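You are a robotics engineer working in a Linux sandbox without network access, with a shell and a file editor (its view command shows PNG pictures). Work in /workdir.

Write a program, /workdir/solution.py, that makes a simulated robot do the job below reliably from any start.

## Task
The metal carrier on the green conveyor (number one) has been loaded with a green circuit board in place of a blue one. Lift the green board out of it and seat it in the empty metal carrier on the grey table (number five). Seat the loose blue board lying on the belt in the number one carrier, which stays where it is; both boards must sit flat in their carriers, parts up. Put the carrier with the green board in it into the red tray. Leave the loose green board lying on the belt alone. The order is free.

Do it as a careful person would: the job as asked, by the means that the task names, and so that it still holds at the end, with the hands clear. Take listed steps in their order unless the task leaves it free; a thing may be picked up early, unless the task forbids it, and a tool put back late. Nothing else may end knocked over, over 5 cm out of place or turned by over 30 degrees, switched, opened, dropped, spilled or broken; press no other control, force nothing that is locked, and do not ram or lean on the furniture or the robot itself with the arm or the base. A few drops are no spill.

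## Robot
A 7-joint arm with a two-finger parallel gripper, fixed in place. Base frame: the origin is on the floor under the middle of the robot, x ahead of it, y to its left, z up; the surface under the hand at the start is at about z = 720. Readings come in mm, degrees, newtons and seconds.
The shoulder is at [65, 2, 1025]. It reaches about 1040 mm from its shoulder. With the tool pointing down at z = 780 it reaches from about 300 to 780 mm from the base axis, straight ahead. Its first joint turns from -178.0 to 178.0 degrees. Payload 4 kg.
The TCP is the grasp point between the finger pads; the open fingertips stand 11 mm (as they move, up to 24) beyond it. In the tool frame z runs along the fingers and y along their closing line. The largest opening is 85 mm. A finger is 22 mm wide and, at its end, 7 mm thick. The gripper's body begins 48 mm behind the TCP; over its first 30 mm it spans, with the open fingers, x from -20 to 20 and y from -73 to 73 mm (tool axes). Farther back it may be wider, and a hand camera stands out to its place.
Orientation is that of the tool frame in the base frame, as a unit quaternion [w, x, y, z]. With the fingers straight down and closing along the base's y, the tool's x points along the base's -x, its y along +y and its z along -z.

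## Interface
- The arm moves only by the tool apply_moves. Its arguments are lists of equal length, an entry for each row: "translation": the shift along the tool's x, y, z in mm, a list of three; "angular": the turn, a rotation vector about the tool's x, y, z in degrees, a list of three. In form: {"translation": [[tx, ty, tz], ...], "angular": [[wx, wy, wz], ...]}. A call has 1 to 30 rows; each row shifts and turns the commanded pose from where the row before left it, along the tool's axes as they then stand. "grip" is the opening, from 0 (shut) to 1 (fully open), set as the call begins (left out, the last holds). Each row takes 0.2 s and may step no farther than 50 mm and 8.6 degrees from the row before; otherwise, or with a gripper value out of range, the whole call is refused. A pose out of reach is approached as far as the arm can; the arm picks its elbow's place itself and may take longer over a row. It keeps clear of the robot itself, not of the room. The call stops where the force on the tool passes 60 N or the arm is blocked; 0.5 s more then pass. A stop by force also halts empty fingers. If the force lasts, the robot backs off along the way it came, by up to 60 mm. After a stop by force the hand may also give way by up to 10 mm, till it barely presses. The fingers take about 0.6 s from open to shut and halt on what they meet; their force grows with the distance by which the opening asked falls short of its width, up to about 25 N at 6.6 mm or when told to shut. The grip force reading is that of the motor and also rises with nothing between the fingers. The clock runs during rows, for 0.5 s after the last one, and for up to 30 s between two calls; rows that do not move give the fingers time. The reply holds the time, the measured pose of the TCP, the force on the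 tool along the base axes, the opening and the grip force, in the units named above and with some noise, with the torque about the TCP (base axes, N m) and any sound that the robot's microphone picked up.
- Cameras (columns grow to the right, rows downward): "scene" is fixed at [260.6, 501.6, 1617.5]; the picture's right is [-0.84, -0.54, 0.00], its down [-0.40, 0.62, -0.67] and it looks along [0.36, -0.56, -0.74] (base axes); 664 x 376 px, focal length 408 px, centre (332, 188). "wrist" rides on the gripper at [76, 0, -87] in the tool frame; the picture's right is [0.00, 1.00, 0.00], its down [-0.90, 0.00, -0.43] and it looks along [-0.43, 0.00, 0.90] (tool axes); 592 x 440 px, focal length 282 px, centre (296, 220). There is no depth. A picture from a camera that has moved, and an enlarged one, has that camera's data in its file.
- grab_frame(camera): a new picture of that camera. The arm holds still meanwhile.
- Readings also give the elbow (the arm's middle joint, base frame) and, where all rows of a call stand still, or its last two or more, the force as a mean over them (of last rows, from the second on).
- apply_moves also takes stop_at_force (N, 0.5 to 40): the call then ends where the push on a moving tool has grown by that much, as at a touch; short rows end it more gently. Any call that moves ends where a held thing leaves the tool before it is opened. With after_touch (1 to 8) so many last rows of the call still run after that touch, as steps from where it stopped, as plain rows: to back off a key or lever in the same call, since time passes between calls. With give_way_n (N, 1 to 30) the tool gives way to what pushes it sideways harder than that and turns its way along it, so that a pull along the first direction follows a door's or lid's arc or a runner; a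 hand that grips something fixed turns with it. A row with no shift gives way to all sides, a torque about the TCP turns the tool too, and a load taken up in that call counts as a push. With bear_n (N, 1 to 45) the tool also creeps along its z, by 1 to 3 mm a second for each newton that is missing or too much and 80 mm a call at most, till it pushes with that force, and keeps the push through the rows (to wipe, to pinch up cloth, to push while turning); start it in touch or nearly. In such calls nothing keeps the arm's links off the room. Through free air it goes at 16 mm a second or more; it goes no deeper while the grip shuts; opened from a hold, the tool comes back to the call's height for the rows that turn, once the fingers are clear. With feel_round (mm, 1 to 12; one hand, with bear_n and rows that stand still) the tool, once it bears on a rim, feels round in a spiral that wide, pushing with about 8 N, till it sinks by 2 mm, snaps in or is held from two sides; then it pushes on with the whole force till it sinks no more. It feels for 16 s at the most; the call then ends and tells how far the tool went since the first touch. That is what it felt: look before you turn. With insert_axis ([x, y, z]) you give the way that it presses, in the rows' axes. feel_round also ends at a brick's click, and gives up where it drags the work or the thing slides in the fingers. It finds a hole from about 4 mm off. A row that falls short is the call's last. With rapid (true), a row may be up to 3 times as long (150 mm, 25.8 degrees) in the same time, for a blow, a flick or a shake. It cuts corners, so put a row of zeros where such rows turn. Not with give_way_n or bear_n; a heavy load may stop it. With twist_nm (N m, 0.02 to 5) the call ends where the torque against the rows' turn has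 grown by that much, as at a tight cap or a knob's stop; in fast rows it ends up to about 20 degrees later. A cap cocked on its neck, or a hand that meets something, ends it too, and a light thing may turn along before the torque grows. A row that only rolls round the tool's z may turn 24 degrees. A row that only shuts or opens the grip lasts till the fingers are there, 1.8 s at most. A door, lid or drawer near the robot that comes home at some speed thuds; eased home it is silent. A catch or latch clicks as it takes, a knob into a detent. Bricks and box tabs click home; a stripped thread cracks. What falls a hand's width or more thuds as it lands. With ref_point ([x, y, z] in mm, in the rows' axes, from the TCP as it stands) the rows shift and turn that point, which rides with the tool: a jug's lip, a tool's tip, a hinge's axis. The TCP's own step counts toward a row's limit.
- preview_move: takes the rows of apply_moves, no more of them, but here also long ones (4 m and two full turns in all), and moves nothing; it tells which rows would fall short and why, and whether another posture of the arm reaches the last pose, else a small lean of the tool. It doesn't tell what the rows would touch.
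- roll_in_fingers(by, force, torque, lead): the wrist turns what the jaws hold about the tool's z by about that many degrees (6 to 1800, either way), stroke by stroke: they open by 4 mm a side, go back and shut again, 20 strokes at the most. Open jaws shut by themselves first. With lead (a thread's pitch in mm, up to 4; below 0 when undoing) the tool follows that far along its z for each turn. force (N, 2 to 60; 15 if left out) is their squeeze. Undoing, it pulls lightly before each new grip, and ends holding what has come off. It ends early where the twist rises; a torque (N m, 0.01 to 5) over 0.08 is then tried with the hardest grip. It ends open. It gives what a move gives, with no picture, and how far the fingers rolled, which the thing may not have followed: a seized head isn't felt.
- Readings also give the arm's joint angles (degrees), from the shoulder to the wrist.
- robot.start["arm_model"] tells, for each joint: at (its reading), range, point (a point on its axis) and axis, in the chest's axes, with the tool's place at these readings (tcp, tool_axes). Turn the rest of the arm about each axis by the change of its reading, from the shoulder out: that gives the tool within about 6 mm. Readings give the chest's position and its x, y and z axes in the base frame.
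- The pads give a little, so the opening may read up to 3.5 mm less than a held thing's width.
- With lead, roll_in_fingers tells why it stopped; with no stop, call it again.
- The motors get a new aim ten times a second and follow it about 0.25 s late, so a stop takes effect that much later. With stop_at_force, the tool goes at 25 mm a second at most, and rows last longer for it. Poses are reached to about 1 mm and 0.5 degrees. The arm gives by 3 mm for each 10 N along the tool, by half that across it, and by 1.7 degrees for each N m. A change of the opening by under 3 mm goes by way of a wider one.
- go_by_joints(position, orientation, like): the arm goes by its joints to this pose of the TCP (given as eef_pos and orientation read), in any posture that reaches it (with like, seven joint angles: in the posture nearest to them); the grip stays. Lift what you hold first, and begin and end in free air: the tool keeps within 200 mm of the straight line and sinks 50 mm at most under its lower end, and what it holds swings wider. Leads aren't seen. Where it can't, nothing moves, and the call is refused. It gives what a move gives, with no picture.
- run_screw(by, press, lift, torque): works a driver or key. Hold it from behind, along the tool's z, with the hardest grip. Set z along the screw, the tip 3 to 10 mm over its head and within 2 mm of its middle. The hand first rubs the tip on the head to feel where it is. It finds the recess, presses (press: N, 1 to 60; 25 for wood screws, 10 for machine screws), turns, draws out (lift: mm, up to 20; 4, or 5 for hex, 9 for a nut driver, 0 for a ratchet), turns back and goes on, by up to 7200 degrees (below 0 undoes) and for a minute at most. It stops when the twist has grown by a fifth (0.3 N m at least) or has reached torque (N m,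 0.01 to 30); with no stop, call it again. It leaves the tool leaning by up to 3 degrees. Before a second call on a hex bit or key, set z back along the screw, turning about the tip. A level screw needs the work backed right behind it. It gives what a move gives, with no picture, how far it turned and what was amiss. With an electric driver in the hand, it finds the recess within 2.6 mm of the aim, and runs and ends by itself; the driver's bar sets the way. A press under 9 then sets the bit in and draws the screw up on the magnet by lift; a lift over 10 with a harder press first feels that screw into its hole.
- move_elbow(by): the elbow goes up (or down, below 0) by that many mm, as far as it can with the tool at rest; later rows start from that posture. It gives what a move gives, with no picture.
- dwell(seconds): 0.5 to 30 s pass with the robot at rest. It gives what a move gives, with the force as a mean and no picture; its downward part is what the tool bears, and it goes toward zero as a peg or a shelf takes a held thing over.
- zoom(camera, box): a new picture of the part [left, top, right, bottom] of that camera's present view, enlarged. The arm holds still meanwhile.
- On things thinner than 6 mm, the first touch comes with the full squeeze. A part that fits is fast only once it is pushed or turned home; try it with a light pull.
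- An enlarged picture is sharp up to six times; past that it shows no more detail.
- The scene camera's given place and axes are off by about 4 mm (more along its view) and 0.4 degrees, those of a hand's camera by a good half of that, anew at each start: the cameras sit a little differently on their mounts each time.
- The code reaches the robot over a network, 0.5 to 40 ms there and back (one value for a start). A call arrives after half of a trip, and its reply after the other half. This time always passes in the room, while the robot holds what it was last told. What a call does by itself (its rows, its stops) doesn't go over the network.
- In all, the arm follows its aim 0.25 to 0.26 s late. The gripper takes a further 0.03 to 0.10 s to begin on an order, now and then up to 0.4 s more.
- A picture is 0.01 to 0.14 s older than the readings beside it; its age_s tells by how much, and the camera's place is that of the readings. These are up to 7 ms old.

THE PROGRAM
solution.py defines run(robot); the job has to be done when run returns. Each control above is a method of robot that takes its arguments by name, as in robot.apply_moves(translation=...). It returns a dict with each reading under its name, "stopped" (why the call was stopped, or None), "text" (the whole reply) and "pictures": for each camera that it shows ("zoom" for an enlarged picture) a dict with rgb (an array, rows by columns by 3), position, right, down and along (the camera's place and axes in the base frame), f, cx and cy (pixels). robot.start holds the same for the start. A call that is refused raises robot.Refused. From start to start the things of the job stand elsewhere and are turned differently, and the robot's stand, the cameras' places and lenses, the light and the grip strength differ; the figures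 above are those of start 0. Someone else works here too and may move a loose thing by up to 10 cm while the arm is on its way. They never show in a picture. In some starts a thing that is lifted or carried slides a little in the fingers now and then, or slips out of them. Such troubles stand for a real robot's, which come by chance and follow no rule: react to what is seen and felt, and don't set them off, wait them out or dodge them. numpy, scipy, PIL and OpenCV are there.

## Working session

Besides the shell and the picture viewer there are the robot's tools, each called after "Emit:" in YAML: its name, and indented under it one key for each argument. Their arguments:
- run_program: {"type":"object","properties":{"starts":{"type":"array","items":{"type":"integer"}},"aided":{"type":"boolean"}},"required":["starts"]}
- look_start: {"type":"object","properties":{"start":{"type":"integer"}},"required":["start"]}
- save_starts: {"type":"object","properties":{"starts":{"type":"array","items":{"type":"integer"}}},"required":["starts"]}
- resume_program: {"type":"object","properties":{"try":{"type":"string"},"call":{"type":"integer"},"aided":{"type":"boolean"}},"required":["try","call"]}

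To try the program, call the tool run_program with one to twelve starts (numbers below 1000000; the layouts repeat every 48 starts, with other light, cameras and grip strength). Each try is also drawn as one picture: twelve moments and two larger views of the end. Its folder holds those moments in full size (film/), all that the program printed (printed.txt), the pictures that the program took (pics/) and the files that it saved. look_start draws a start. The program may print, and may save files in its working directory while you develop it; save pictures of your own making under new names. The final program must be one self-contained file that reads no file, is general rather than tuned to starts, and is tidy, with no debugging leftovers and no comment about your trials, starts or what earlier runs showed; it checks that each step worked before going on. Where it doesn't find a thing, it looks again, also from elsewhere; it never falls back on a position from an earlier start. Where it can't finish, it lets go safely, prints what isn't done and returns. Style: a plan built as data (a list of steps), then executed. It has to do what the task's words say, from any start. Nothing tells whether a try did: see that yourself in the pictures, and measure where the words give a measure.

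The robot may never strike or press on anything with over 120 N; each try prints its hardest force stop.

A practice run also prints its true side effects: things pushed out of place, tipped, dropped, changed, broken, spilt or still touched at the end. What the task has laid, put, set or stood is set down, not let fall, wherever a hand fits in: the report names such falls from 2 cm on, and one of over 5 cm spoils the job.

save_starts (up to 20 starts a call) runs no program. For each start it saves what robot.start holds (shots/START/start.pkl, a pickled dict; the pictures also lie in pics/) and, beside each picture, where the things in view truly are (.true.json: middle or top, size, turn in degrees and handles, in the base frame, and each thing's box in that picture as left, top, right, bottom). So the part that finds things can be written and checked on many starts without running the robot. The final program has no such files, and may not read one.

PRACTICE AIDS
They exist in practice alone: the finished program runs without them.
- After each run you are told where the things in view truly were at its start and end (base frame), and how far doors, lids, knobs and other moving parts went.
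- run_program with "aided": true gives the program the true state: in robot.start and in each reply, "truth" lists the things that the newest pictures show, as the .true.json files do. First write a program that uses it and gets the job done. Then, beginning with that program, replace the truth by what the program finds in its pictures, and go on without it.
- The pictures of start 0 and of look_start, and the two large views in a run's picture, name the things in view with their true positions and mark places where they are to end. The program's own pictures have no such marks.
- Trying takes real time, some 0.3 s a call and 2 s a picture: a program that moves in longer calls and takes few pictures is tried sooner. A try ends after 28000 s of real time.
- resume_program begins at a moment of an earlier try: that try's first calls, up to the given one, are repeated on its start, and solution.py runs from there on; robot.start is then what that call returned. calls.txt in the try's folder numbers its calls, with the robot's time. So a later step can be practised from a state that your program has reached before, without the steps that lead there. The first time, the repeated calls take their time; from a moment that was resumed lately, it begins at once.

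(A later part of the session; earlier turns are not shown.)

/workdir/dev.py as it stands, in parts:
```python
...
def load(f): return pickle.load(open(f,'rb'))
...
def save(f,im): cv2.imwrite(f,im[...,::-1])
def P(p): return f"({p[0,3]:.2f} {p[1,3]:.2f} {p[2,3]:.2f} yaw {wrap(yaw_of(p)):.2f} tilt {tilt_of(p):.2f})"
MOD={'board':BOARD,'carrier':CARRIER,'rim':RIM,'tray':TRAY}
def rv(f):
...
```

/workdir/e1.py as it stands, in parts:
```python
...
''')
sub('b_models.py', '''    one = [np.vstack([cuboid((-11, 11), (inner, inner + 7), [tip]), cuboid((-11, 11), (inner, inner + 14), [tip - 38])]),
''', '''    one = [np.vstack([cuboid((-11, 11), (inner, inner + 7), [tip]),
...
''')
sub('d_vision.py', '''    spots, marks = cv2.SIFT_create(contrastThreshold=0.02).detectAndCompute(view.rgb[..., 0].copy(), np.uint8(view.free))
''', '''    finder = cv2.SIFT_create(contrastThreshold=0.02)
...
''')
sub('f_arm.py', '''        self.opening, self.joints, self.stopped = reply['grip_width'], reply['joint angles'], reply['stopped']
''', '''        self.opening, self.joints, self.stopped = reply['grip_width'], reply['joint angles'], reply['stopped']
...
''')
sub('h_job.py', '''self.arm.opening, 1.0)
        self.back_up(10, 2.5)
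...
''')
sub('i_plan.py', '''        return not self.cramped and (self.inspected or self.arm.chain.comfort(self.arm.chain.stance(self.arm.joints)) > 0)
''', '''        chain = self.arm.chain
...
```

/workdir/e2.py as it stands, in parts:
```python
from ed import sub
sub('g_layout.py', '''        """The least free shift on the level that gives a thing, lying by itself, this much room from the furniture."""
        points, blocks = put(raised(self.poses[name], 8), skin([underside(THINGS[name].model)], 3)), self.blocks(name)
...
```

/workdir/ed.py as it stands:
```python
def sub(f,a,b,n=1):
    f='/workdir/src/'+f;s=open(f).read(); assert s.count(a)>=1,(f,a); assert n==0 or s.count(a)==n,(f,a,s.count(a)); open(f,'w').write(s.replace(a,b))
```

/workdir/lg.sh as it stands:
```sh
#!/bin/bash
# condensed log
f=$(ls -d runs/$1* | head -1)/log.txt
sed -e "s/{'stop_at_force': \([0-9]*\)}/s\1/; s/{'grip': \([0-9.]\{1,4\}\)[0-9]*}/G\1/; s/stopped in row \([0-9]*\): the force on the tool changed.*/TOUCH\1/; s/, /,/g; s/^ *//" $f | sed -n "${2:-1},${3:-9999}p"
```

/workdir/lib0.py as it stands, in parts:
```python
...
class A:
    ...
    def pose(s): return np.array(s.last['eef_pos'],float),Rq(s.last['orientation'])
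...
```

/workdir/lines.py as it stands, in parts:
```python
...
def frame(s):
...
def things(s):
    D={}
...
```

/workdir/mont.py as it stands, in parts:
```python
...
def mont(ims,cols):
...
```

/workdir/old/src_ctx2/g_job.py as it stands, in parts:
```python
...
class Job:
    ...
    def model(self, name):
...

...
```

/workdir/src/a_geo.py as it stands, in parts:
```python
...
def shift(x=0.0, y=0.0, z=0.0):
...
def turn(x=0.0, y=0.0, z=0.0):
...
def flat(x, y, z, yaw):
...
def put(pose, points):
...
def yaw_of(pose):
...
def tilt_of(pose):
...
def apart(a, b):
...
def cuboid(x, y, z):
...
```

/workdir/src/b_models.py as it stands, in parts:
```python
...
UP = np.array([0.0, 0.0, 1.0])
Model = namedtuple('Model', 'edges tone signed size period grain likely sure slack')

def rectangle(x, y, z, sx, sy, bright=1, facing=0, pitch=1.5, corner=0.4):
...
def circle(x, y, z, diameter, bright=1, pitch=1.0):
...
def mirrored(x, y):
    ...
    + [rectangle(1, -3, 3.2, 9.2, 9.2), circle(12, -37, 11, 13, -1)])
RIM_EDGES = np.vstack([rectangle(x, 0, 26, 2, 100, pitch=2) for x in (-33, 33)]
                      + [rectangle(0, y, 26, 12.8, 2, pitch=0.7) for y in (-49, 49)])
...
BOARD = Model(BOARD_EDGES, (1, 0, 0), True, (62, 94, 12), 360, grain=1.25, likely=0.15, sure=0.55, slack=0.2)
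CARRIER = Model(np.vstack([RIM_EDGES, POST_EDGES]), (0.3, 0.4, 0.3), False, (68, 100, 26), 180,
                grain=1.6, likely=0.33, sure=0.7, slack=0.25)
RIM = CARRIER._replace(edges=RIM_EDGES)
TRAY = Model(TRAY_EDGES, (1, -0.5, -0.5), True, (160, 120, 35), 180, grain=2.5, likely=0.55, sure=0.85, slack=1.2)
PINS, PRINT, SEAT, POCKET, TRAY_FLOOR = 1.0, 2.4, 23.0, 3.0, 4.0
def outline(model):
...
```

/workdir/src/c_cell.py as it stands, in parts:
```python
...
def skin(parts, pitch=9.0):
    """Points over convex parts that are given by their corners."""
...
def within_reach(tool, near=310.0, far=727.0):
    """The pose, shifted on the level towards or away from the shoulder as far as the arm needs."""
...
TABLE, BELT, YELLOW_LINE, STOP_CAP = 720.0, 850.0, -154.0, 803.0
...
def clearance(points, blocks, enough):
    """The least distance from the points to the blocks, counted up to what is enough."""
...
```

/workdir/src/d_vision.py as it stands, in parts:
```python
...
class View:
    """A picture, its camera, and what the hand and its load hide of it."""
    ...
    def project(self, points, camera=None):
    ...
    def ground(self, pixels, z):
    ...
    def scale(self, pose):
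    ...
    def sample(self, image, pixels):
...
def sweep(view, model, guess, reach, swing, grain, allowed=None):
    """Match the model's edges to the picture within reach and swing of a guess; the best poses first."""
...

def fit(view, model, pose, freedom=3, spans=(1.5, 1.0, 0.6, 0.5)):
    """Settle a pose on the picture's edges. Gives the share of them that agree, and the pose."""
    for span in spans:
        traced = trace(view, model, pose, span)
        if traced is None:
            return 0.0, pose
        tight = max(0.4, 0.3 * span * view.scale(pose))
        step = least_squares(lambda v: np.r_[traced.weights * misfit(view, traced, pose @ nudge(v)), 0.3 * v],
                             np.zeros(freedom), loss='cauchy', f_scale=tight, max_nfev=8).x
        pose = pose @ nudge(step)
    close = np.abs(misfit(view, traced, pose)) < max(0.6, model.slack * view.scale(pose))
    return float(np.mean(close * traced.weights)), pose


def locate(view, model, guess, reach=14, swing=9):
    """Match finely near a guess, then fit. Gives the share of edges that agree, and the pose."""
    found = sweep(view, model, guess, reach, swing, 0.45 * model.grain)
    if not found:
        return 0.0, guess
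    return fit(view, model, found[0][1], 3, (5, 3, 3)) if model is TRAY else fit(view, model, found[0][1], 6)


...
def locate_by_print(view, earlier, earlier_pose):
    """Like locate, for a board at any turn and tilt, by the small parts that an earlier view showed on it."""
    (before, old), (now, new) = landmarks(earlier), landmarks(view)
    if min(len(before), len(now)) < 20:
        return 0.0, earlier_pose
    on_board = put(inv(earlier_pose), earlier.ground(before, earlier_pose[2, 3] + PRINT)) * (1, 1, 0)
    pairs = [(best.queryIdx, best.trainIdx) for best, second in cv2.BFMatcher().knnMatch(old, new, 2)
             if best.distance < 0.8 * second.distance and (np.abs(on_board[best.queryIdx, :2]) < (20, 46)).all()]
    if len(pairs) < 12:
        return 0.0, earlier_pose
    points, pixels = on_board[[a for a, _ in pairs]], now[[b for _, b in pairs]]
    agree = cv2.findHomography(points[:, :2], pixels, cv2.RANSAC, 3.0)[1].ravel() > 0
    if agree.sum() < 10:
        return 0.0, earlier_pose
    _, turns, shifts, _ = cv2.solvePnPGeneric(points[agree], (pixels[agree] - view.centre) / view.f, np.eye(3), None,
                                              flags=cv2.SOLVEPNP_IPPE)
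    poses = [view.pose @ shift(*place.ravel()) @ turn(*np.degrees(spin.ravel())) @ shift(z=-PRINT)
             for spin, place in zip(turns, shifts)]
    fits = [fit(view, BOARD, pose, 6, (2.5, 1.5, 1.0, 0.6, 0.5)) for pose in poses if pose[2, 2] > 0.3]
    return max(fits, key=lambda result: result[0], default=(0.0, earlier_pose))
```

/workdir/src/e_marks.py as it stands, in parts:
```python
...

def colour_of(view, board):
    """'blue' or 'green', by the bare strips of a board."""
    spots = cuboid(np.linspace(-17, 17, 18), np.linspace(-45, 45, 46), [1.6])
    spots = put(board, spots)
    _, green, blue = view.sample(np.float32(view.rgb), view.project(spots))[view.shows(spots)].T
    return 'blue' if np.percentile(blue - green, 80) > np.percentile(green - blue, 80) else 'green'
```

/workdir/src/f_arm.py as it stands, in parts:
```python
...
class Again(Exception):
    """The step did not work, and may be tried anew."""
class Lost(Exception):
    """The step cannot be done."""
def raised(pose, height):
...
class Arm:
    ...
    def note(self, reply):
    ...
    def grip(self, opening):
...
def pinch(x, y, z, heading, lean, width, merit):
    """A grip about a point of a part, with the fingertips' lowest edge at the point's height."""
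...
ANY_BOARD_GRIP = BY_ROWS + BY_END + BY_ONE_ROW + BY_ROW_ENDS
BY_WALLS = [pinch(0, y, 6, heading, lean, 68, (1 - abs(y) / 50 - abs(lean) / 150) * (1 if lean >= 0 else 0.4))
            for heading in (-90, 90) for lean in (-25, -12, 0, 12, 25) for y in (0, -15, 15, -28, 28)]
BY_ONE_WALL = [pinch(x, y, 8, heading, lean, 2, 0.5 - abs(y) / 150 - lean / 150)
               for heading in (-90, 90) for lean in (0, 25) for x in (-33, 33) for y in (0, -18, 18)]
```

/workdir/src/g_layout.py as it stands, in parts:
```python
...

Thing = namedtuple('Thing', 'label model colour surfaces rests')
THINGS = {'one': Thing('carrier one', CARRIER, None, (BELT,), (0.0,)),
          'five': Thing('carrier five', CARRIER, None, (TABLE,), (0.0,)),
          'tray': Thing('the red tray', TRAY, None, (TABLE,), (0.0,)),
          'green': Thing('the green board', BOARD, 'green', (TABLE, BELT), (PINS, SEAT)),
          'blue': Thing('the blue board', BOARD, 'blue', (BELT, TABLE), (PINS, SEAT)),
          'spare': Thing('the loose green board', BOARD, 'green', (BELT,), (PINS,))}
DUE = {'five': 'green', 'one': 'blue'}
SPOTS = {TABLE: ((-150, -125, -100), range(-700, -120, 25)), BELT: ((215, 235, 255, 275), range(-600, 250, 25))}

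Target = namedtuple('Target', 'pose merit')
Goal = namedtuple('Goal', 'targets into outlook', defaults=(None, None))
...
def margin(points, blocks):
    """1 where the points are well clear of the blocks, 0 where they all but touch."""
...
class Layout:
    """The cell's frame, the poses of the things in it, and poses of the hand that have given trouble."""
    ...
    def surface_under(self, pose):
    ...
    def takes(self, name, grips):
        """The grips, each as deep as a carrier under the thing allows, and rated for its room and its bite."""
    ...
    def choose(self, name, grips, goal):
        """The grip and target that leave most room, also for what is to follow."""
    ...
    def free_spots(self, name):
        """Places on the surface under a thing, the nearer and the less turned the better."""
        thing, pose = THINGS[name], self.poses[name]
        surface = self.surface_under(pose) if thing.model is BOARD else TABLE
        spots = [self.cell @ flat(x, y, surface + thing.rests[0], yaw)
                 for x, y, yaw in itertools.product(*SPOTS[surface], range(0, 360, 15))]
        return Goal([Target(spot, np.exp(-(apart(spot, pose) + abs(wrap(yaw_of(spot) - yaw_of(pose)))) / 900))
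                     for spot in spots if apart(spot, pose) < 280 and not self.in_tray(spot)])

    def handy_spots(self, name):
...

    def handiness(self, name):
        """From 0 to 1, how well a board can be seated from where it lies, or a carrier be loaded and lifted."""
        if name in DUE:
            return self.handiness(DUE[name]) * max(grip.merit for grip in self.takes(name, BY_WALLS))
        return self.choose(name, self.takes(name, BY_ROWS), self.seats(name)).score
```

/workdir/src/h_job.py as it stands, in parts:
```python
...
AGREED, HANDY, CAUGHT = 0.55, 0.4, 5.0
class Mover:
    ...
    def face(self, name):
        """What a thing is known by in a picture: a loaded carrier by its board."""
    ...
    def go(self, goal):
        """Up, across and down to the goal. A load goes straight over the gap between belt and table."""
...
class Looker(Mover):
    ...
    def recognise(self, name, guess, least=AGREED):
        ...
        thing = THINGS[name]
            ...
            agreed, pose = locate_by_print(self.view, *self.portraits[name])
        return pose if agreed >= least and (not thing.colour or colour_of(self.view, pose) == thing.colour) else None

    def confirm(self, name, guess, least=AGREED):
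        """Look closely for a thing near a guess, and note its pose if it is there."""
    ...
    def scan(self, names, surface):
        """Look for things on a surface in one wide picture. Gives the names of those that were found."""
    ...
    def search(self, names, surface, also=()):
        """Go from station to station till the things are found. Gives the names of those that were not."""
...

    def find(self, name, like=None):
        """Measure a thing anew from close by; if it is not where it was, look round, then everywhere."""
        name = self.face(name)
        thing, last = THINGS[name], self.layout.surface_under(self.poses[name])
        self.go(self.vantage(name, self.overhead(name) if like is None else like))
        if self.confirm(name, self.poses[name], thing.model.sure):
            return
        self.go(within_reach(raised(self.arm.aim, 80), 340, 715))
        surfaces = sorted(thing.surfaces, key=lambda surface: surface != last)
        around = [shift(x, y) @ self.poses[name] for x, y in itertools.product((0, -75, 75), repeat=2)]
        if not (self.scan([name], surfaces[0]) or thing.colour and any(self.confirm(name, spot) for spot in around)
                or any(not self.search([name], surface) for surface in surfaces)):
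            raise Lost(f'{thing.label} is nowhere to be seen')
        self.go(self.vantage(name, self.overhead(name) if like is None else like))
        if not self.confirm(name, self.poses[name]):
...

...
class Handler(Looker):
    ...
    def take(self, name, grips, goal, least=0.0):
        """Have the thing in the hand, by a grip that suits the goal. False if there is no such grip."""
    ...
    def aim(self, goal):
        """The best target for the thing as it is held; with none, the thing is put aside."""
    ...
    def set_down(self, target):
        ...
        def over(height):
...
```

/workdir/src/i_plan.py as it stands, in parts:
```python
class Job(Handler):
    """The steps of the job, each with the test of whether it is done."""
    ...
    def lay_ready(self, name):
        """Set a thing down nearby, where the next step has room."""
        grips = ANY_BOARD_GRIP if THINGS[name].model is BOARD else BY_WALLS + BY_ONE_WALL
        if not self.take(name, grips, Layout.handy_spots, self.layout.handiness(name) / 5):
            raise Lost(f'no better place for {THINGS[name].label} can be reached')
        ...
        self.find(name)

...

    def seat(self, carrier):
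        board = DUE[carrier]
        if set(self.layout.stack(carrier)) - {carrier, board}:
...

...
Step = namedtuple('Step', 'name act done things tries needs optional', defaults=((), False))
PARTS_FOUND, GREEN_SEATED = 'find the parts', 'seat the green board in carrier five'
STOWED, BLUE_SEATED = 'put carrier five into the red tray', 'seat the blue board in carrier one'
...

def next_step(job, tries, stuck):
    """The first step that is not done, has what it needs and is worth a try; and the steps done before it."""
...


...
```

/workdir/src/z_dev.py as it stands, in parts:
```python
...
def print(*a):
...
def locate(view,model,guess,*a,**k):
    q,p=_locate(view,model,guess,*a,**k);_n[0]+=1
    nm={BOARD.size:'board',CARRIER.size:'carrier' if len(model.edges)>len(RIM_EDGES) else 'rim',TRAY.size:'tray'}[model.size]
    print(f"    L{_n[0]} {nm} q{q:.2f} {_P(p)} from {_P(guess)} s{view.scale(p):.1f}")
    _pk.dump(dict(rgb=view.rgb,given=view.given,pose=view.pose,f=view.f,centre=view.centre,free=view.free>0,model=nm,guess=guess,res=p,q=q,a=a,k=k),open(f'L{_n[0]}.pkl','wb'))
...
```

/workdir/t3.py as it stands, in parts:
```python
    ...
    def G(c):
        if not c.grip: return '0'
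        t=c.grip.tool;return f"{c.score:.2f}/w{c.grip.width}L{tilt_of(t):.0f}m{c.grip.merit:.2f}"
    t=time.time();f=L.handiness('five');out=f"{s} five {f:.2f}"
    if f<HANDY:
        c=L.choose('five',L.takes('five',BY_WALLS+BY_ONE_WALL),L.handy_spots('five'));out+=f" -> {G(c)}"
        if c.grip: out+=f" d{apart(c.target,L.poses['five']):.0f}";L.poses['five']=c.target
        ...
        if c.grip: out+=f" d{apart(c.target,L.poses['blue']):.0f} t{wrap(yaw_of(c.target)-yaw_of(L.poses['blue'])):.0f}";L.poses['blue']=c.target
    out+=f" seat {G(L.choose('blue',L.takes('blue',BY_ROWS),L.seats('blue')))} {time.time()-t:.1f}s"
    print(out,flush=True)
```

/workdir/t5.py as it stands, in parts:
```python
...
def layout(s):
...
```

View /workdir/v/a.png

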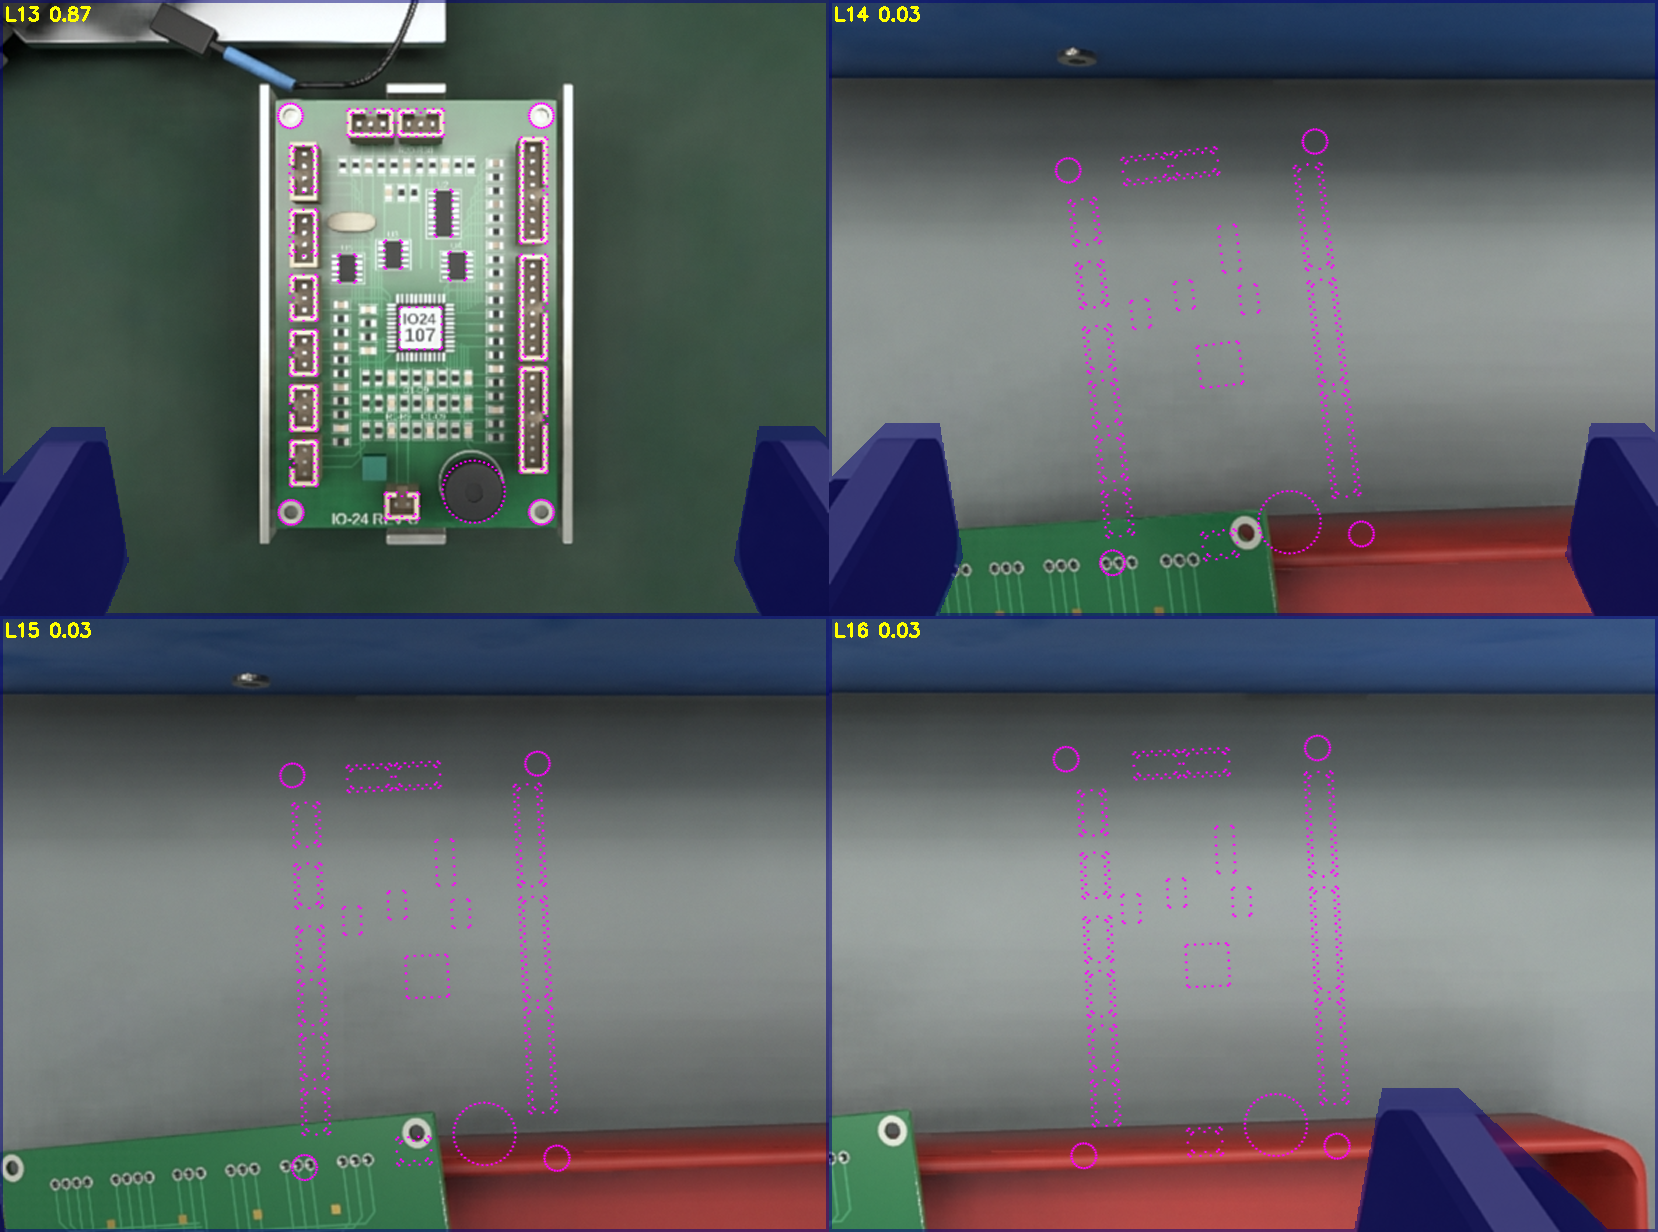

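```bash
cd /workdir && ./lg.sh 020_start68 | sed 's/q\[[^]]*\]//' | grep -B22 -A6 "does not lie flat" | cut -c1-150; n=$(./lg.sh 020_start68 | grep -B3 "does not lie flat" | grep -o "^L[0-9]*" | tr -d L | tail -1); cat > e3.py <<E
from dev import *
ims=[]
for f in ['runs/020_start68/L$n.pkl','runs/020_start68/L$((n-2)).pkl','runs/020_start86/L18.pkl','runs/020_start86/L20.pkl']:
    v,d=rv(f);ims.append(cv2.resize(v.rgb,None,fx=1.2,fy=1.2,interpolation=cv2.INTER_CUBIC))
for f in sorted(glob.glob('runs/020_start86/pics/*_wrist.png')):
    if int(os.path.basename(f)[:3]) in (57,68): ims.append(cv2.resize(cv2.imread(f)[...,::-1],None,fx=1.2,fy=1.2,interpolation=cv2.INTER_CUBIC))
save('v/a.png',mont(ims,2))
E
python3 e3.py
```

```text
#53 t135 n1 s5 [899.7,-23.2,899.9] F[0.3,0.0,-0.3] g53.7   
#54 t136 n7  [899.0,-22.5,909.0] F[0.3,-0.8,0.0] g53.7   
#55 t143 n30  [549.7,-7.4,826.6] F[0.4,0.5,-0.5] g53.7   
L14 carrier q0.85 (523.9 145.0 720.0 y-45.7 t0.1) from (522.8 144.5 720.0 y-45.6 t0.0) s3.0
#57 t145 n0 {'by': -6.847610095099981} [549.5,-7.4,826.2] F[-0.2,0.5,0.3] g53.7   
#58 t147 n10  [522.5,141.1,795.5] F[-0.4,0.2,-0.3] g53.7   
L15 board q0.76 (524.2 144.0 768.7 y-45.4 t0.1) from (524.4 143.8 768.7 y-45.4 t0.1) s3.1
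INHAND True [-0.24 -0.02 -0.01] [0.11 0.05 0.04]
#60 t150 n7 s5 [522.2,142.1,775.5] F[1.0,-0.8,-0.2] g53.7   
L16 board q0.78 (523.9 145.0 748.4 y-45.8 t0.0) from (523.9 144.9 748.7 y-45.9 t0.1) s3.4
INHAND True [-0.04  0.08 -0.28] [0.07 0.04 0.02]
L17 rim q0.67 (524.0 145.9 720.0 y-45.6 t0.0) from (523.9 145.0 720.0 y-45.6 t0.0) s2.8
#62 t150 n1 s5 [522.0,143.2,774.5] F[0.0,-0.4,-0.3] g53.7   
#63 t153 n16 s3 [522.2,143.0,771.4] F[0.3,0.7,0.5] g53.7  TOUCH11
#64 t155 n3 G0.67 [522.1,142.8,771.2] F[0.7,-0.6,0.2] g57.6   
#65 t156 n2  [522.1,143.0,774.7] F[0.1,-0.3,-0.5] g57.6   
#66 t157 n3 G0.79 [522.1,143.0,774.7] F[0.3,0.2,1.1] g67.6   
#67 t159 n10  [522.0,143.8,809.6] F[-0.4,0.3,-0.2] g67.6   
#68 t161 n0 {'by': -6.533924246148217} [522.1,143.6,809.5] F[0.2,-0.6,-0.4] g67.6   
#69 t162 n5  [503.8,123.8,834.0] F[0.0,0.9,0.8] g67.6   
L18 board q0.77 (524.1 146.1 744.6 y-46.0 t2.0) from (524.1 146.1 744.3 y-46.0 t0.5) s3.2
L19 rim q0.79 (524.3 146.0 720.1 y-45.6 t0.7) from (524.6 146.7 721.6 y-46.0 t2.0) s2.9
did not work: the green board does not lie flat in carrier five
seat the green board in carrier five
PICK green w54 m1.00 at (524.1 146.1 744.6 y-46.0 t2.0) tips 1.5 tool (522.6 143.9 769.4 y-136.0 t27.0)
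#71 t164 n3 G1.0 [503.8,123.9,833.9] F[-0.5,0.1,-0.1] g85.2   
#72 t165 n4  [501.5,122.0,832.6] F[0.3,-0.2,-0.1] g85.2   
L20 board q0.81 (524.0 146.3 744.7 y-46.0 t2.0) from (524.1 146.1 744.6 y-46.0 t2.0) s3.2
#74 t167 n3 G0.8 [501.5,122.1,832.7] F[0.8,0.5,-0.1] g68.7   
```

View /workdir/v/a.png

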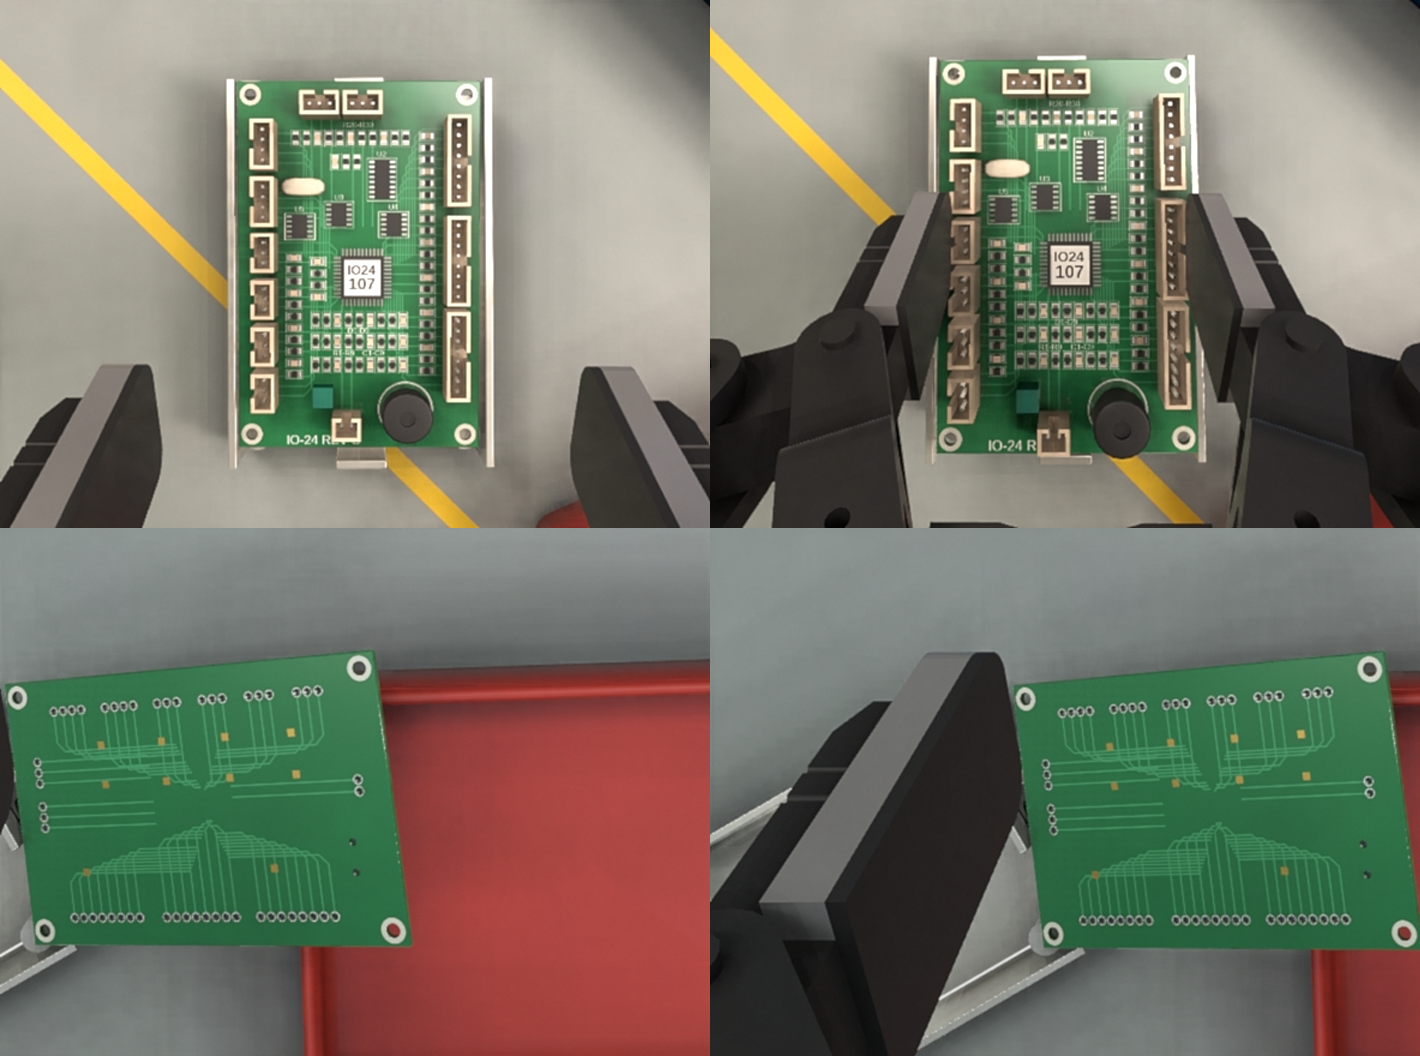

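```bash
cd /workdir && cp -r src src_bak_020 && cat > e4.py <<'E'
from ed import sub
sub('b_models.py', "'edges tone signed size period grain likely sure slack')", "'edges tone signed size period grain likely sure slack freedom spans',\n                   defaults=(6, (1.5, 1.0, 0.6, 0.5)))")
sub('b_models.py', '''RIM_EDGES = np.vstack(''', '''BACK_EDGES = np.vstack([rectangle(0, 0, 11, 62, 94)] + [circle(x, y, 11, 5.4, -1) for x, y in mirrored(27.5, 43.5)])
RIM_EDGES = np.vstack(''')
sub('b_models.py', '''CARRIER = Model(''', '''BACK = Model(BACK_EDGES, (-1, 0.5, 0.5), True, (62, 94, 12), 180, grain=2.5, likely=0.35, sure=0.65, slack=0.3,
             spans=(6, 4, 2, 1, 0.6))
CARRIER = Model(''')
sub('b_models.py', '''likely=0.55, sure=0.85, slack=1.2)''', '''likely=0.55, sure=0.85, slack=1.2,
             freedom=3, spans=(5, 3, 3))''')
sub('d_vision.py', '''def fit(view, model, pose, freedom=3, spans=(1.5, 1.0, 0.6, 0.5)):
    """Settle a pose on the picture's edges. Gives the share of them that agree, and the pose."""
    for span in spans:
''', '''def fit(view, model, pose, freedom=3, spans=None):
    """Settle a pose on the picture's edges. Gives the share of them that agree, and the pose."""
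    for span in spans or model.spans:
''')
sub('d_vision.py', '''    if not found:
        return 0.0, guess
    return fit(view, model, found[0][1], 3, (5, 3, 3)) if model is TRAY else fit(view, model, found[0][1], 6)
''', '''    return fit(view, model, found[0][1], model.freedom) if found else (0.0, guess)
''')
sub('d_vision.py', '''             for spin, place in zip(turns, shifts)]
''', '''             for spin, place in zip(turns, shifts) if np.isfinite([spin, place]).all()]
''')
E
python3 e4.py; cat > t9.py <<'E'
from dev import *
def rough(view,pose):
    spots=put(pose,cuboid(np.linspace(-17,17,35),np.linspace(-35,35,71),[11]))
    red=view.sample(np.float32(view.rgb[...,0]),view.project(spots)).reshape(35,71)
    return np.percentile(np.abs(np.diff(red,axis=0)),[50,80,90]).round(), np.percentile(np.abs(red-cv2.medianBlur(red,5)),[80,90,95]).round()
for f in sorted(glob.glob('runs/020_start86/pics/*_wrist.json'))[2:12]:
    j=json.load(open(f));j['rgb']=cv2.imread(f[:-4]+'png')[...,::-1]
    if 'right' not in j: print(j.keys());break
    v=View(j);out=[]
    for rest in (0,15,30):
        mid=flat(*v.ground(v.centre*(1,.7),720+rest),0)
        out+=sweep(v,BACK,mid,350,180,BACK.grain)
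    out.sort(key=lambda o:-o[0]);print(f[-14:],[(round(float(s),2),P(p)) for s,p in out[:4]])
for n in (18,20):
    v,d=rv(f'runs/020_start86/L{n}.pkl')
    for z in (720,735,750):
        g=flat(*v.ground(v.project([477,-49,759]),z+11)[:2],z,-176);q,p=locate(v,BACK,g);print(n,z,round(q,2),P(p),rough(v,p))
for f in glob.glob('runs/020_start*/L[4-9].pkl'):
    v,d=rv(f)
    if d['model']=='board' and d['q']>.6 and f[-5] in '47':
        q,p=locate(v,BACK,d['res']@shift(z=-9.4));print(f,round(q,2),round(v.scale(p),1),rough(v,p))
E
python3 t9.py
```

```text
007_wrist.json [(0.35, '(420.00 -283.56 750.00 yaw 0.00 tilt 0.00)'), (0.35, '(408.56 -285.92 720.00 yaw -5.29 tilt 0.00)'), (0.34, '(182.50 -166.06 750.00 yaw -90.00 tilt 0.00)'), (0.34, '(415.53 -285.99 735.00 yaw 0.00 tilt 0.00)')]
012_wrist.json [(0.57, '(884.14 -23.51 720.00 yaw 90.00 tilt 0.00)'), (0.55, '(880.64 -28.59 735.00 yaw 90.00 tilt 0.00)'), (0.51, '(576.64 -351.01 720.00 yaw 0.00 tilt 0.00)'), (0.49, '(585.64 -343.59 735.00 yaw 0.00 tilt 0.00)')]
074_wrist.json [(0.61, '(475.72 -52.13 735.00 yaw 5.29 tilt 0.00)'), (0.59, '(474.24 -47.15 720.00 yaw 5.29 tilt 0.00)'), (0.58, '(479.70 -54.62 750.00 yaw 5.29 tilt 0.00)'), (0.29, '(479.24 -297.15 720.00 yaw 0.00 tilt 0.00)')]
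086_wrist.json [(0.59, '(472.39 -45.72 720.00 yaw 5.29 tilt 0.00)'), (0.56, '(474.32 -53.19 735.00 yaw 5.29 tilt 0.00)'), (0.56, '(478.75 -60.67 750.00 yaw 5.29 tilt 0.00)'), (0.35, '(412.39 -288.22 720.00 yaw 0.00 tilt 0.00)')]
092_wrist.json [(0.69, '(478.72 -50.01 750.00 yaw 5.29 tilt 0.00)'), (0.67, '(474.28 -55.03 735.00 yaw 5.29 tilt 0.00)'), (0.59, '(472.35 -57.55 720.00 yaw 5.29 tilt 0.00)'), (0.36, '(453.72 -187.51 750.00 yaw 90.00 tilt 0.00)')]
098_wrist.json [(0.49, '(464.30 -44.59 720.00 yaw 0.00 tilt 0.00)'), (0.47, '(480.73 -69.61 750.00 yaw 10.59 tilt 0.00)'), (0.47, '(476.26 -54.60 735.00 yaw 5.29 tilt 0.00)'), (0.42, '(523.76 -592.10 735.00 yaw -90.00 tilt 0.00)')]
104_wrist.json [(0.65, '(478.25 -50.41 735.00 yaw 10.59 tilt 0.00)'), (0.63, '(477.71 -50.42 750.00 yaw 10.59 tilt 0.00)'), (0.61, '(481.29 -50.39 720.00 yaw 10.59 tilt 0.00)'), (0.41, '(178.25 -175.41 735.00 yaw 5.29 tilt 0.00)')]
110_wrist.json [(0.51, '(480.42 -54.49 735.00 yaw 10.59 tilt 0.00)'), (0.49, '(479.89 -67.00 750.00 yaw 10.59 tilt 0.00)'), (0.49, '(480.95 -41.98 720.00 yaw 10.59 tilt 0.00)'), (0.35, '(473.45 -276.98 720.00 yaw 0.00 tilt 0.00)')]
116_wrist.json [(0.5, '(577.71 -354.23 720.00 yaw 0.00 tilt 0.00)'), (0.5, '(584.21 -346.74 735.00 yaw 0.00 tilt 0.00)'), (0.48, '(577.71 -109.23 720.00 yaw 0.00 tilt 0.00)'), (0.48, '(584.21 -111.74 735.00 yaw 0.00 tilt 0.00)')]
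119_wrist.json [(0.51, '(577.48 -1.57 720.00 yaw 0.00 tilt 0.00)'), (0.51, '(577.48 63.43 720.00 yaw 0.00 tilt 0.00)'), (0.51, '(583.99 63.43 735.00 yaw 0.00 tilt 0.00)'), (0.5, '(583.99 3.43 735.00 yaw 0.00 tilt 0.00)')]
18 720 0.46 (471.28 -48.90 736.28 yaw -175.08 tilt 16.54) (array([ 2.,  7., 17.]), array([ 5., 13., 18.]))
18 735 0.85 (477.59 -50.96 748.48 yaw -171.73 tilt 19.16) (array([ 2., 13., 20.]), array([ 8., 15., 20.]))
18 750 0.85 (477.59 -50.97 748.49 yaw -171.73 tilt 19.15) (array([ 2., 14., 20.]), array([ 8., 15., 20.]))
20 720 0.49 (474.87 -46.79 726.17 yaw -173.29 tilt 8.00) (array([ 2., 10., 19.]), array([ 7., 13., 19.]))
20 735 0.84 (477.57 -50.98 748.38 yaw -171.73 tilt 19.14) (array([ 2., 13., 19.]), array([ 8., 15., 19.]))
20 750 0.84 (477.57 -50.98 748.38 yaw -171.73 tilt 19.14) (array([ 2., 13., 19.]), array([ 8., 15., 19.]))
runs/020_start86/L7.pkl 0.63 2.7 (array([ 8., 39., 69.]), array([33., 62., 83.]))
runs/020_start86/L4.pkl 0.78 2.9 (array([ 3., 37., 74.]), array([29., 55., 86.]))
runs/020_start87/L7.pkl 0.5 3.0 (array([ 7., 38., 63.]), array([34., 58., 77.]))
runs/020_start87/L4.pkl 0.41 3.0 (array([ 8., 35., 52.]), array([31., 50., 63.]))
runs/020_start68/L7.pkl 0.65 2.7 (array([ 9., 38., 60.]), array([35., 53., 79.]))
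runs/020_start68/L4.pkl 0.6 3.9 (array([14., 60., 94.]), array([ 57.,  80., 100.]))
runs/020_start49/L7.pkl 0.72 2.8 (array([ 9., 51., 85.]), array([44., 78., 91.]))
runs/020_start56/L4.pkl 0.35 2.9 (array([ 9., 42., 76.]), array([36., 67., 98.]))
runs/020_start48/L7.pkl 0.58 2.8 (array([ 8., 44., 77.]), array([36., 71., 89.]))
runs/020_start48/L4.pkl 0.64 2.9 (array([11., 54., 94.]), array([ 50.,  79., 101.]))
runs/020_start50/L7.pkl 0.59 3.0 (array([ 5., 32., 66.]), array([26., 53., 84.]))
runs/020_start50/L4.pkl 0.24 2.8 (array([ 7., 40., 69.]), array([29., 55., 92.]))
runs/020_start39/L7.pkl 0.63 3.0 (array([ 8., 49., 82.]), array([42., 75., 95.]))
runs/020_start39/L4.pkl 0.32 2.9 (array([ 4., 32., 90.]), array([ 20.,  59., 108.]))
```

```bash
cd /workdir && cat > e5.py <<'E'
from ed import sub
import re
s=open('src/e_marks.py').read() if 'def colour_of' in open('src/e_marks.py').read() else None
f='e_marks.py' if s else 'd_vision.py'
open('src/'+f,'a').write('''

def is_plain(view, board):
    """Whether the middle of a board is without parts, as on its solder side."""
    spots = put(board, cuboid(np.linspace(-17, 17, 35), np.linspace(-35, 35, 71), [11]))
    red = view.sample(np.float32(view.rgb[..., 0]), view.project(spots)).reshape(35, 71)
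    return np.percentile(np.abs(np.diff(red, axis=0)), 90) < 35
''')
sub('f_arm.py', '''BY_WALLS = [''', '''BY_EDGES = [pinch(0, y, 2, heading, lean, 62, 1 - abs(y) / 70 - abs(lean - 10) / 100)
            for heading in (-90, 90) for lean in (-20, -5, 10, 25, 40) for y in (0, -12, 12, -25, 25)]
FOR_TURNING = [pinch(0, -30 * side, 2, 90 * side, 55, 62, 1.0) for side in (-1, 1)]
BY_WALLS = [''')
sub('g_layout.py', '''Thing = namedtuple('Thing', 'label model colour surfaces rests')
THINGS = {'one': Thing('carrier one', CARRIER, None, (BELT,), (0.0,)),
          'five': Thing('carrier five', CARRIER, None, (TABLE,), (0.0,)),
          'tray': Thing('the red tray', TRAY, None, (TABLE,), (0.0,)),
          'green': Thing('the green board', BOARD, 'green', (TABLE, BELT), (PINS, SEAT)),
          'blue': Thing('the blue board', BOARD, 'blue', (BELT, TABLE), (PINS, SEAT)),
          'spare': Thing('the loose green board', BOARD, 'green', (BELT,), (PINS,))}
DUE = {'five': 'green', 'one': 'blue'}
''', '''Thing = namedtuple('Thing', 'label model colour surfaces rests grips', defaults=[()])
THINGS = {'one': Thing('carrier one', CARRIER, None, (BELT,), (0,)),
          'five': Thing('carrier five', CARRIER, None, (TABLE,), (0,), BY_WALLS + BY_ONE_WALL),
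          'tray': Thing('the red tray', TRAY, None, (TABLE,), (0,)),
          'green': Thing('the green board', BOARD, 'green', (TABLE, BELT), (PINS, SEAT), ANY_BOARD_GRIP),
          'blue': Thing('the blue board', BOARD, 'blue', (BELT, TABLE), (PINS, SEAT), ANY_BOARD_GRIP),
          'spare': Thing('the loose green board', BOARD, 'green', (BELT,), (PINS,)),
          'green back': Thing('the overturned green board', BACK, 'green', (TABLE, BELT), (0, 15, 30), BY_EDGES),
          'blue back': Thing('the overturned blue board', BACK, 'blue', (BELT, TABLE), (0, 15, 30), BY_EDGES)}
DUE = {'five': 'green', 'one': 'blue'}
OTHER_SIDE = {'green': 'green back', 'green back': 'green', 'blue': 'blue back', 'blue back': 'blue'}
''')
sub('g_layout.py', '''        return Goal([Target(spot, np.exp(''', '''        reach = 270 + min(apart(spot, pose) for spot in spots)
        return Goal([Target(spot, np.exp(''')
sub('g_layout.py', 'if apart(spot, pose) < 280 and', 'if apart(spot, pose) < reach and')
sub('g_layout.py', '''    def handiness(self, name):
        """From 0 to 1, how well a board can be seated from where it lies, or a carrier be loaded and lifted."""
''', '''    def upended(self, name):
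        """Poses in which an overturned board stands on one end, past upright, with room to tip over."""
        pose, blocks, targets = self.poses[name], self.blocks(name), []
        for side, along in itertools.product((0, 180), (0, -30, 30)):
            foot = flat(*pose[:2, 3], self.surface_under(pose), yaw_of(pose) + side) @ shift(y=along)
            room = margin(put(foot @ shift(y=47), skin([outline(BOARD)])), blocks)
            targets.append(Target(foot @ turn(x=-112) @ shift(0, -47, -11), room * (1 - abs(along) / 300)))
        return Goal(targets)

    def handiness(self, name):
        """From 0 to 1, how well a board can be seated or turned back where it lies, or a carrier loaded and lifted."""
        if THINGS[name].model is BACK:
            return self.choose(name, self.takes(name, FOR_TURNING), self.upended(name)).score
''')
sub('h_job.py', '''        return pose if agreed >= least and (not thing.colour or colour_of(self.view, pose) == thing.colour) else None
''', '''        if agreed < least or thing.model is BACK and not is_plain(self.view, pose):
            return None
        return pose if not thing.colour or colour_of(self.view, pose) == thing.colour else None
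''')
sub('h_job.py', '''    def find(self, name, like=None):
        """Measure a thing anew from close by; if it is not where it was, look round, then everywhere."""
        name = self.face(name)
        thing, last = THINGS[name], self.layout.surface_under(self.poses[name])
''', '''    def hunt(self, name):
        """Look round for a thing, then everywhere; for a board, on both its sides. Gives the name of what was found."""
        last, sides = self.poses[name], [name, OTHER_SIDE[name]] if name in OTHER_SIDE else [name]
        surfaces = sorted(THINGS[name].surfaces, key=lambda surface: surface != self.layout.surface_under(last))
        around = [shift(x, y) @ last for x, y in itertools.product((0, -75, 75), repeat=2)]
        self.go(within_reach(raised(self.arm.aim, 80), 340, 715))
        for side in sides:
            spots = around if THINGS[side].model is BOARD else []
            if self.scan([side], surfaces[0]) or any(self.confirm(side, spot) for spot in spots):
                return side
        for surface, side in itertools.product(surfaces, sides):
            if not self.search([side], surface):
                return side
        raise Lost(f'{THINGS[name].label} is nowhere to be seen')

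    def find(self, name, like=None):
        """Measure a thing anew from close by, wherever it has got to."""
        name = self.face(name)
        thing = THINGS[name]
''')
sub('h_job.py', '''        self.go(within_reach(raised(self.arm.aim, 80), 340, 715))
        surfaces = sorted(thing.surfaces, key=lambda surface: surface != last)
        around = [shift(x, y) @ self.poses[name] for x, y in itertools.product((0, -75, 75), repeat=2)]
        if not (self.scan([name], surfaces[0]) or thing.colour and any(self.confirm(name, spot) for spot in around)
                or any(not self.search([name], surface) for surface in surfaces)):
            raise Lost(f'{thing.label} is nowhere to be seen')
''', '''        if self.hunt(name) != name:
            del self.poses[name]
            self.astray.add(OTHER_SIDE[name])
            raise Again(f'{thing.label} has turned over')
''')
sub('i_plan.py', '''        grips = ANY_BOARD_GRIP if THINGS[name].model is BOARD else BY_WALLS + BY_ONE_WALL
        if not self.take(name, grips, Layout.handy_spots,''', '''        if not self.take(name, THINGS[name].grips, Layout.handy_spots,''')
sub('i_plan.py', '''    def seat(self, carrier):
''', '''    def turn_back(self, board):
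        """Take an overturned board by one end, stand it past upright on the other, and let it tip over."""
        back = OTHER_SIDE[board]
        if not self.take(back, FOR_TURNING, Layout.upended, HANDY / 2):
            return self.lay_ready(back)
        self.set_down(self.aim(Layout.upended))
        pose = self.poses.pop(back)
        self.note(board, flat(*pose[:2, 3], self.layout.surface_under(pose) + PINS, yaw_of(pose)))
        self.find(board)

    def is_parts_up(self, board):
        return board in self.poses

    def seat(self, carrier):
''')
s=open('src/i_plan.py').read()
a=s.index("PARTS_FOUND, GREEN_SEATED =");b=s.index("def next_step")
s=s[:a]+'''CELL_FOUND, PARTS_FOUND = 'find the cell', 'find the parts'
GREEN_UP, GREEN_SEATED = 'have the green board parts up', 'seat the green board in carrier five'
BLUE_UP, BLUE_SEATED = 'have the blue board parts up', 'seat the blue board in carrier one'
STOWED = 'put carrier five into the red tray'
PLAN = [
    Step(CELL_FOUND, Job.find_cell, Job.knows_cell, [], 2),
    Step('ease the arm', Job.ease_arm, Job.is_at_ease, [], 12, [CELL_FOUND], optional=True),
    Step(PARTS_FOUND, Job.survey, Job.knows_parts, [], 2, [CELL_FOUND]),
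    Step('calibrate the hand camera', Job.calibrate, Job.is_calibrated, [], 3, [PARTS_FOUND], optional=True),
    Step('find what has slipped', Job.recover, Job.misses_nothing, [], 16, [PARTS_FOUND], optional=True),
    Step(GREEN_UP, Job.turn_back, Job.is_parts_up, ['green'], 10, [PARTS_FOUND]),
    Step('make room round carrier five', Job.lay_ready, Job.lies_ready, ['five'], 6, [GREEN_UP], optional=True),
    Step('lay the green board ready', Job.lay_ready, Job.lies_ready, ['green'], 6, [GREEN_UP], optional=True),
    Step(GREEN_SEATED, Job.seat, Job.is_seated, ['five'], 12, [GREEN_UP]),
    Step(STOWED, Job.stow, Job.is_stowed, ['five'], 10, [GREEN_SEATED]),
    Step(BLUE_UP, Job.turn_back, Job.is_parts_up, ['blue'], 10, [PARTS_FOUND]),
    Step('lay the blue board ready', Job.lay_ready, Job.lies_ready, ['blue'], 8, [BLUE_UP], optional=True),
    Step(BLUE_SEATED, Job.seat, Job.is_seated, ['one'], 12, [BLUE_UP]),
    Step('inspect the work', Job.inspect, Job.is_inspected, [], 4, [STOWED, BLUE_SEATED]),
]


'''+s[b:]
open('src/i_plan.py','w').write(s)
sub('z_dev.py', "[model.size]\n", "[model.size] if model is not BACK else 'back'\n")
sub('dev.py' if False else 'z_dev.py', "_n=[0]", "_n=[0]")
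E
python3 e5.py; sed -i "s/MOD={'board':BOARD,/MOD={'back':BACK,'board':BOARD,/" dev.py; cat > t10.py <<'E'
from dev import *
import lines,sys
def G(c):
    if not c.grip: return '0'
    t=c.grip.tool;return f"{c.score:.2f}/w{c.grip.width}L{tilt_of(t):.0f}m{c.grip.merit:.2f}"
rng=np.random.default_rng(0)
for s in map(int,sys.argv[1:]):
    o,a=lines.frame(s);D=lines.things(s);L=Layout(flat(*o,0,a),{})
    for n,z in (('blue',851),('five',720),('tray',720)): L.poses[n]=flat(*D[n][0][:2],z,D[n][1])
    L.poses['one']=flat(*D['green'][0][:2],850,D['green'][1])
    n='green back'
    if s==38:
        v,d=rv('runs/020_start86/L18.pkl');p=locate(v,BACK,flat(477,-50,745,-176))[1];L.poses['five']=flat(444,42,720,30)
    else:
        while True:
            p=flat(L.cell[0,3]+rng.uniform(-170,-60),L.poses['one'][1,3]+rng.uniform(-150,150),720,rng.uniform(0,360))
            if clearance(put(p,skin([outline(BOARD)])),L.blocks(),5)>3: break
    L.poses[n]=p;t=time.time();f=L.handiness(n);out=f"{s} {P(p)} h {f:.2f}"
    if f<HANDY/2:
        c=L.choose(n,L.takes(n,BY_EDGES),L.handy_spots(n));out+=f" -> {G(c)}"
        if c.grip: L.poses[n]=c.target;out+=f" {P(c.target)} h {L.handiness(n):.2f}"
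    print(out,f"{time.time()-t:.1f}s",flush=True)
E
python3 t10.py 38 0 1 2 3 4 5 6 7 8 9 10 11
```

```text
38 (477.58 -50.96 748.47 yaw -171.73 tilt 19.15) h 0.00 -> 0.56/w62L10m0.84 (470.00 -315.00 720.00 yaw -75.00 tilt 0.00) h 1.00 3.7s
0 (426.82 45.98 720.00 yaw -31.41 tilt 0.00) h 0.00 -> 0.64/w62L5m0.85 (445.00 210.00 720.00 yaw -120.00 tilt 0.00) h 0.99 6.8s
1 (541.73 32.85 720.00 yaw -164.30 tilt 0.00) h 0.00 -> 0.76/w62L10m1.00 (495.00 235.00 720.00 yaw -120.00 tilt 0.00) h 1.00 4.7s
2 (446.95 174.63 720.00 yaw 131.44 tilt 0.00) h 0.00 -> 0.26/w62L5m0.49 (495.00 185.00 720.00 yaw -135.00 tilt 0.00) h 0.79 5.0s
3 (529.38 -169.99 720.00 yaw -87.22 tilt 0.00) h 0.00 -> 0.33/w62L10m0.47 (495.00 -465.00 720.00 yaw -75.00 tilt 0.00) h 1.00 2.0s
4 (527.53 -45.52 720.00 yaw -97.55 tilt 0.00) h 0.00 -> 0.91/w62L10m1.00 (495.00 -40.00 720.00 yaw -150.00 tilt 0.00) h 1.00 1.3s
5 (527.02 61.38 720.00 yaw 5.29 tilt 0.00) h 0.00 -> 0 0.3s
6 (515.46 -160.00 720.00 yaw 83.65 tilt 0.00) h 0.00 -> 0.31/w62L10m1.00 (445.00 -440.00 720.00 yaw -60.00 tilt 0.00) h 0.70 6.3s
7 (486.85 -207.34 720.00 yaw 87.00 tilt 0.00) h 0.00 -> 0 0.2s
8 (522.69 -313.24 720.00 yaw 44.84 tilt 0.00) h 0.00 -> 0.28/w62L10m1.00 (495.00 -240.00 720.00 yaw -45.00 tilt 0.00) h 0.67 12.8s
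9 (470.42 64.44 720.00 yaw -134.46 tilt 0.00) h 0.00 -> 0.75/w62L10m1.00 (495.00 310.00 720.00 yaw -120.00 tilt 0.00) h 1.00 4.5s
10 (490.33 -0.51 720.00 yaw 52.37 tilt 0.00) h 0.00 -> 0.26/w62L5m0.68 (495.00 10.00 720.00 yaw -15.00 tilt 0.00) h 0.50 14.6s
11 (655.52 -571.30 720.00 yaw -119.56 tilt 0.00) h 0.00 -> 0 0.2s
```

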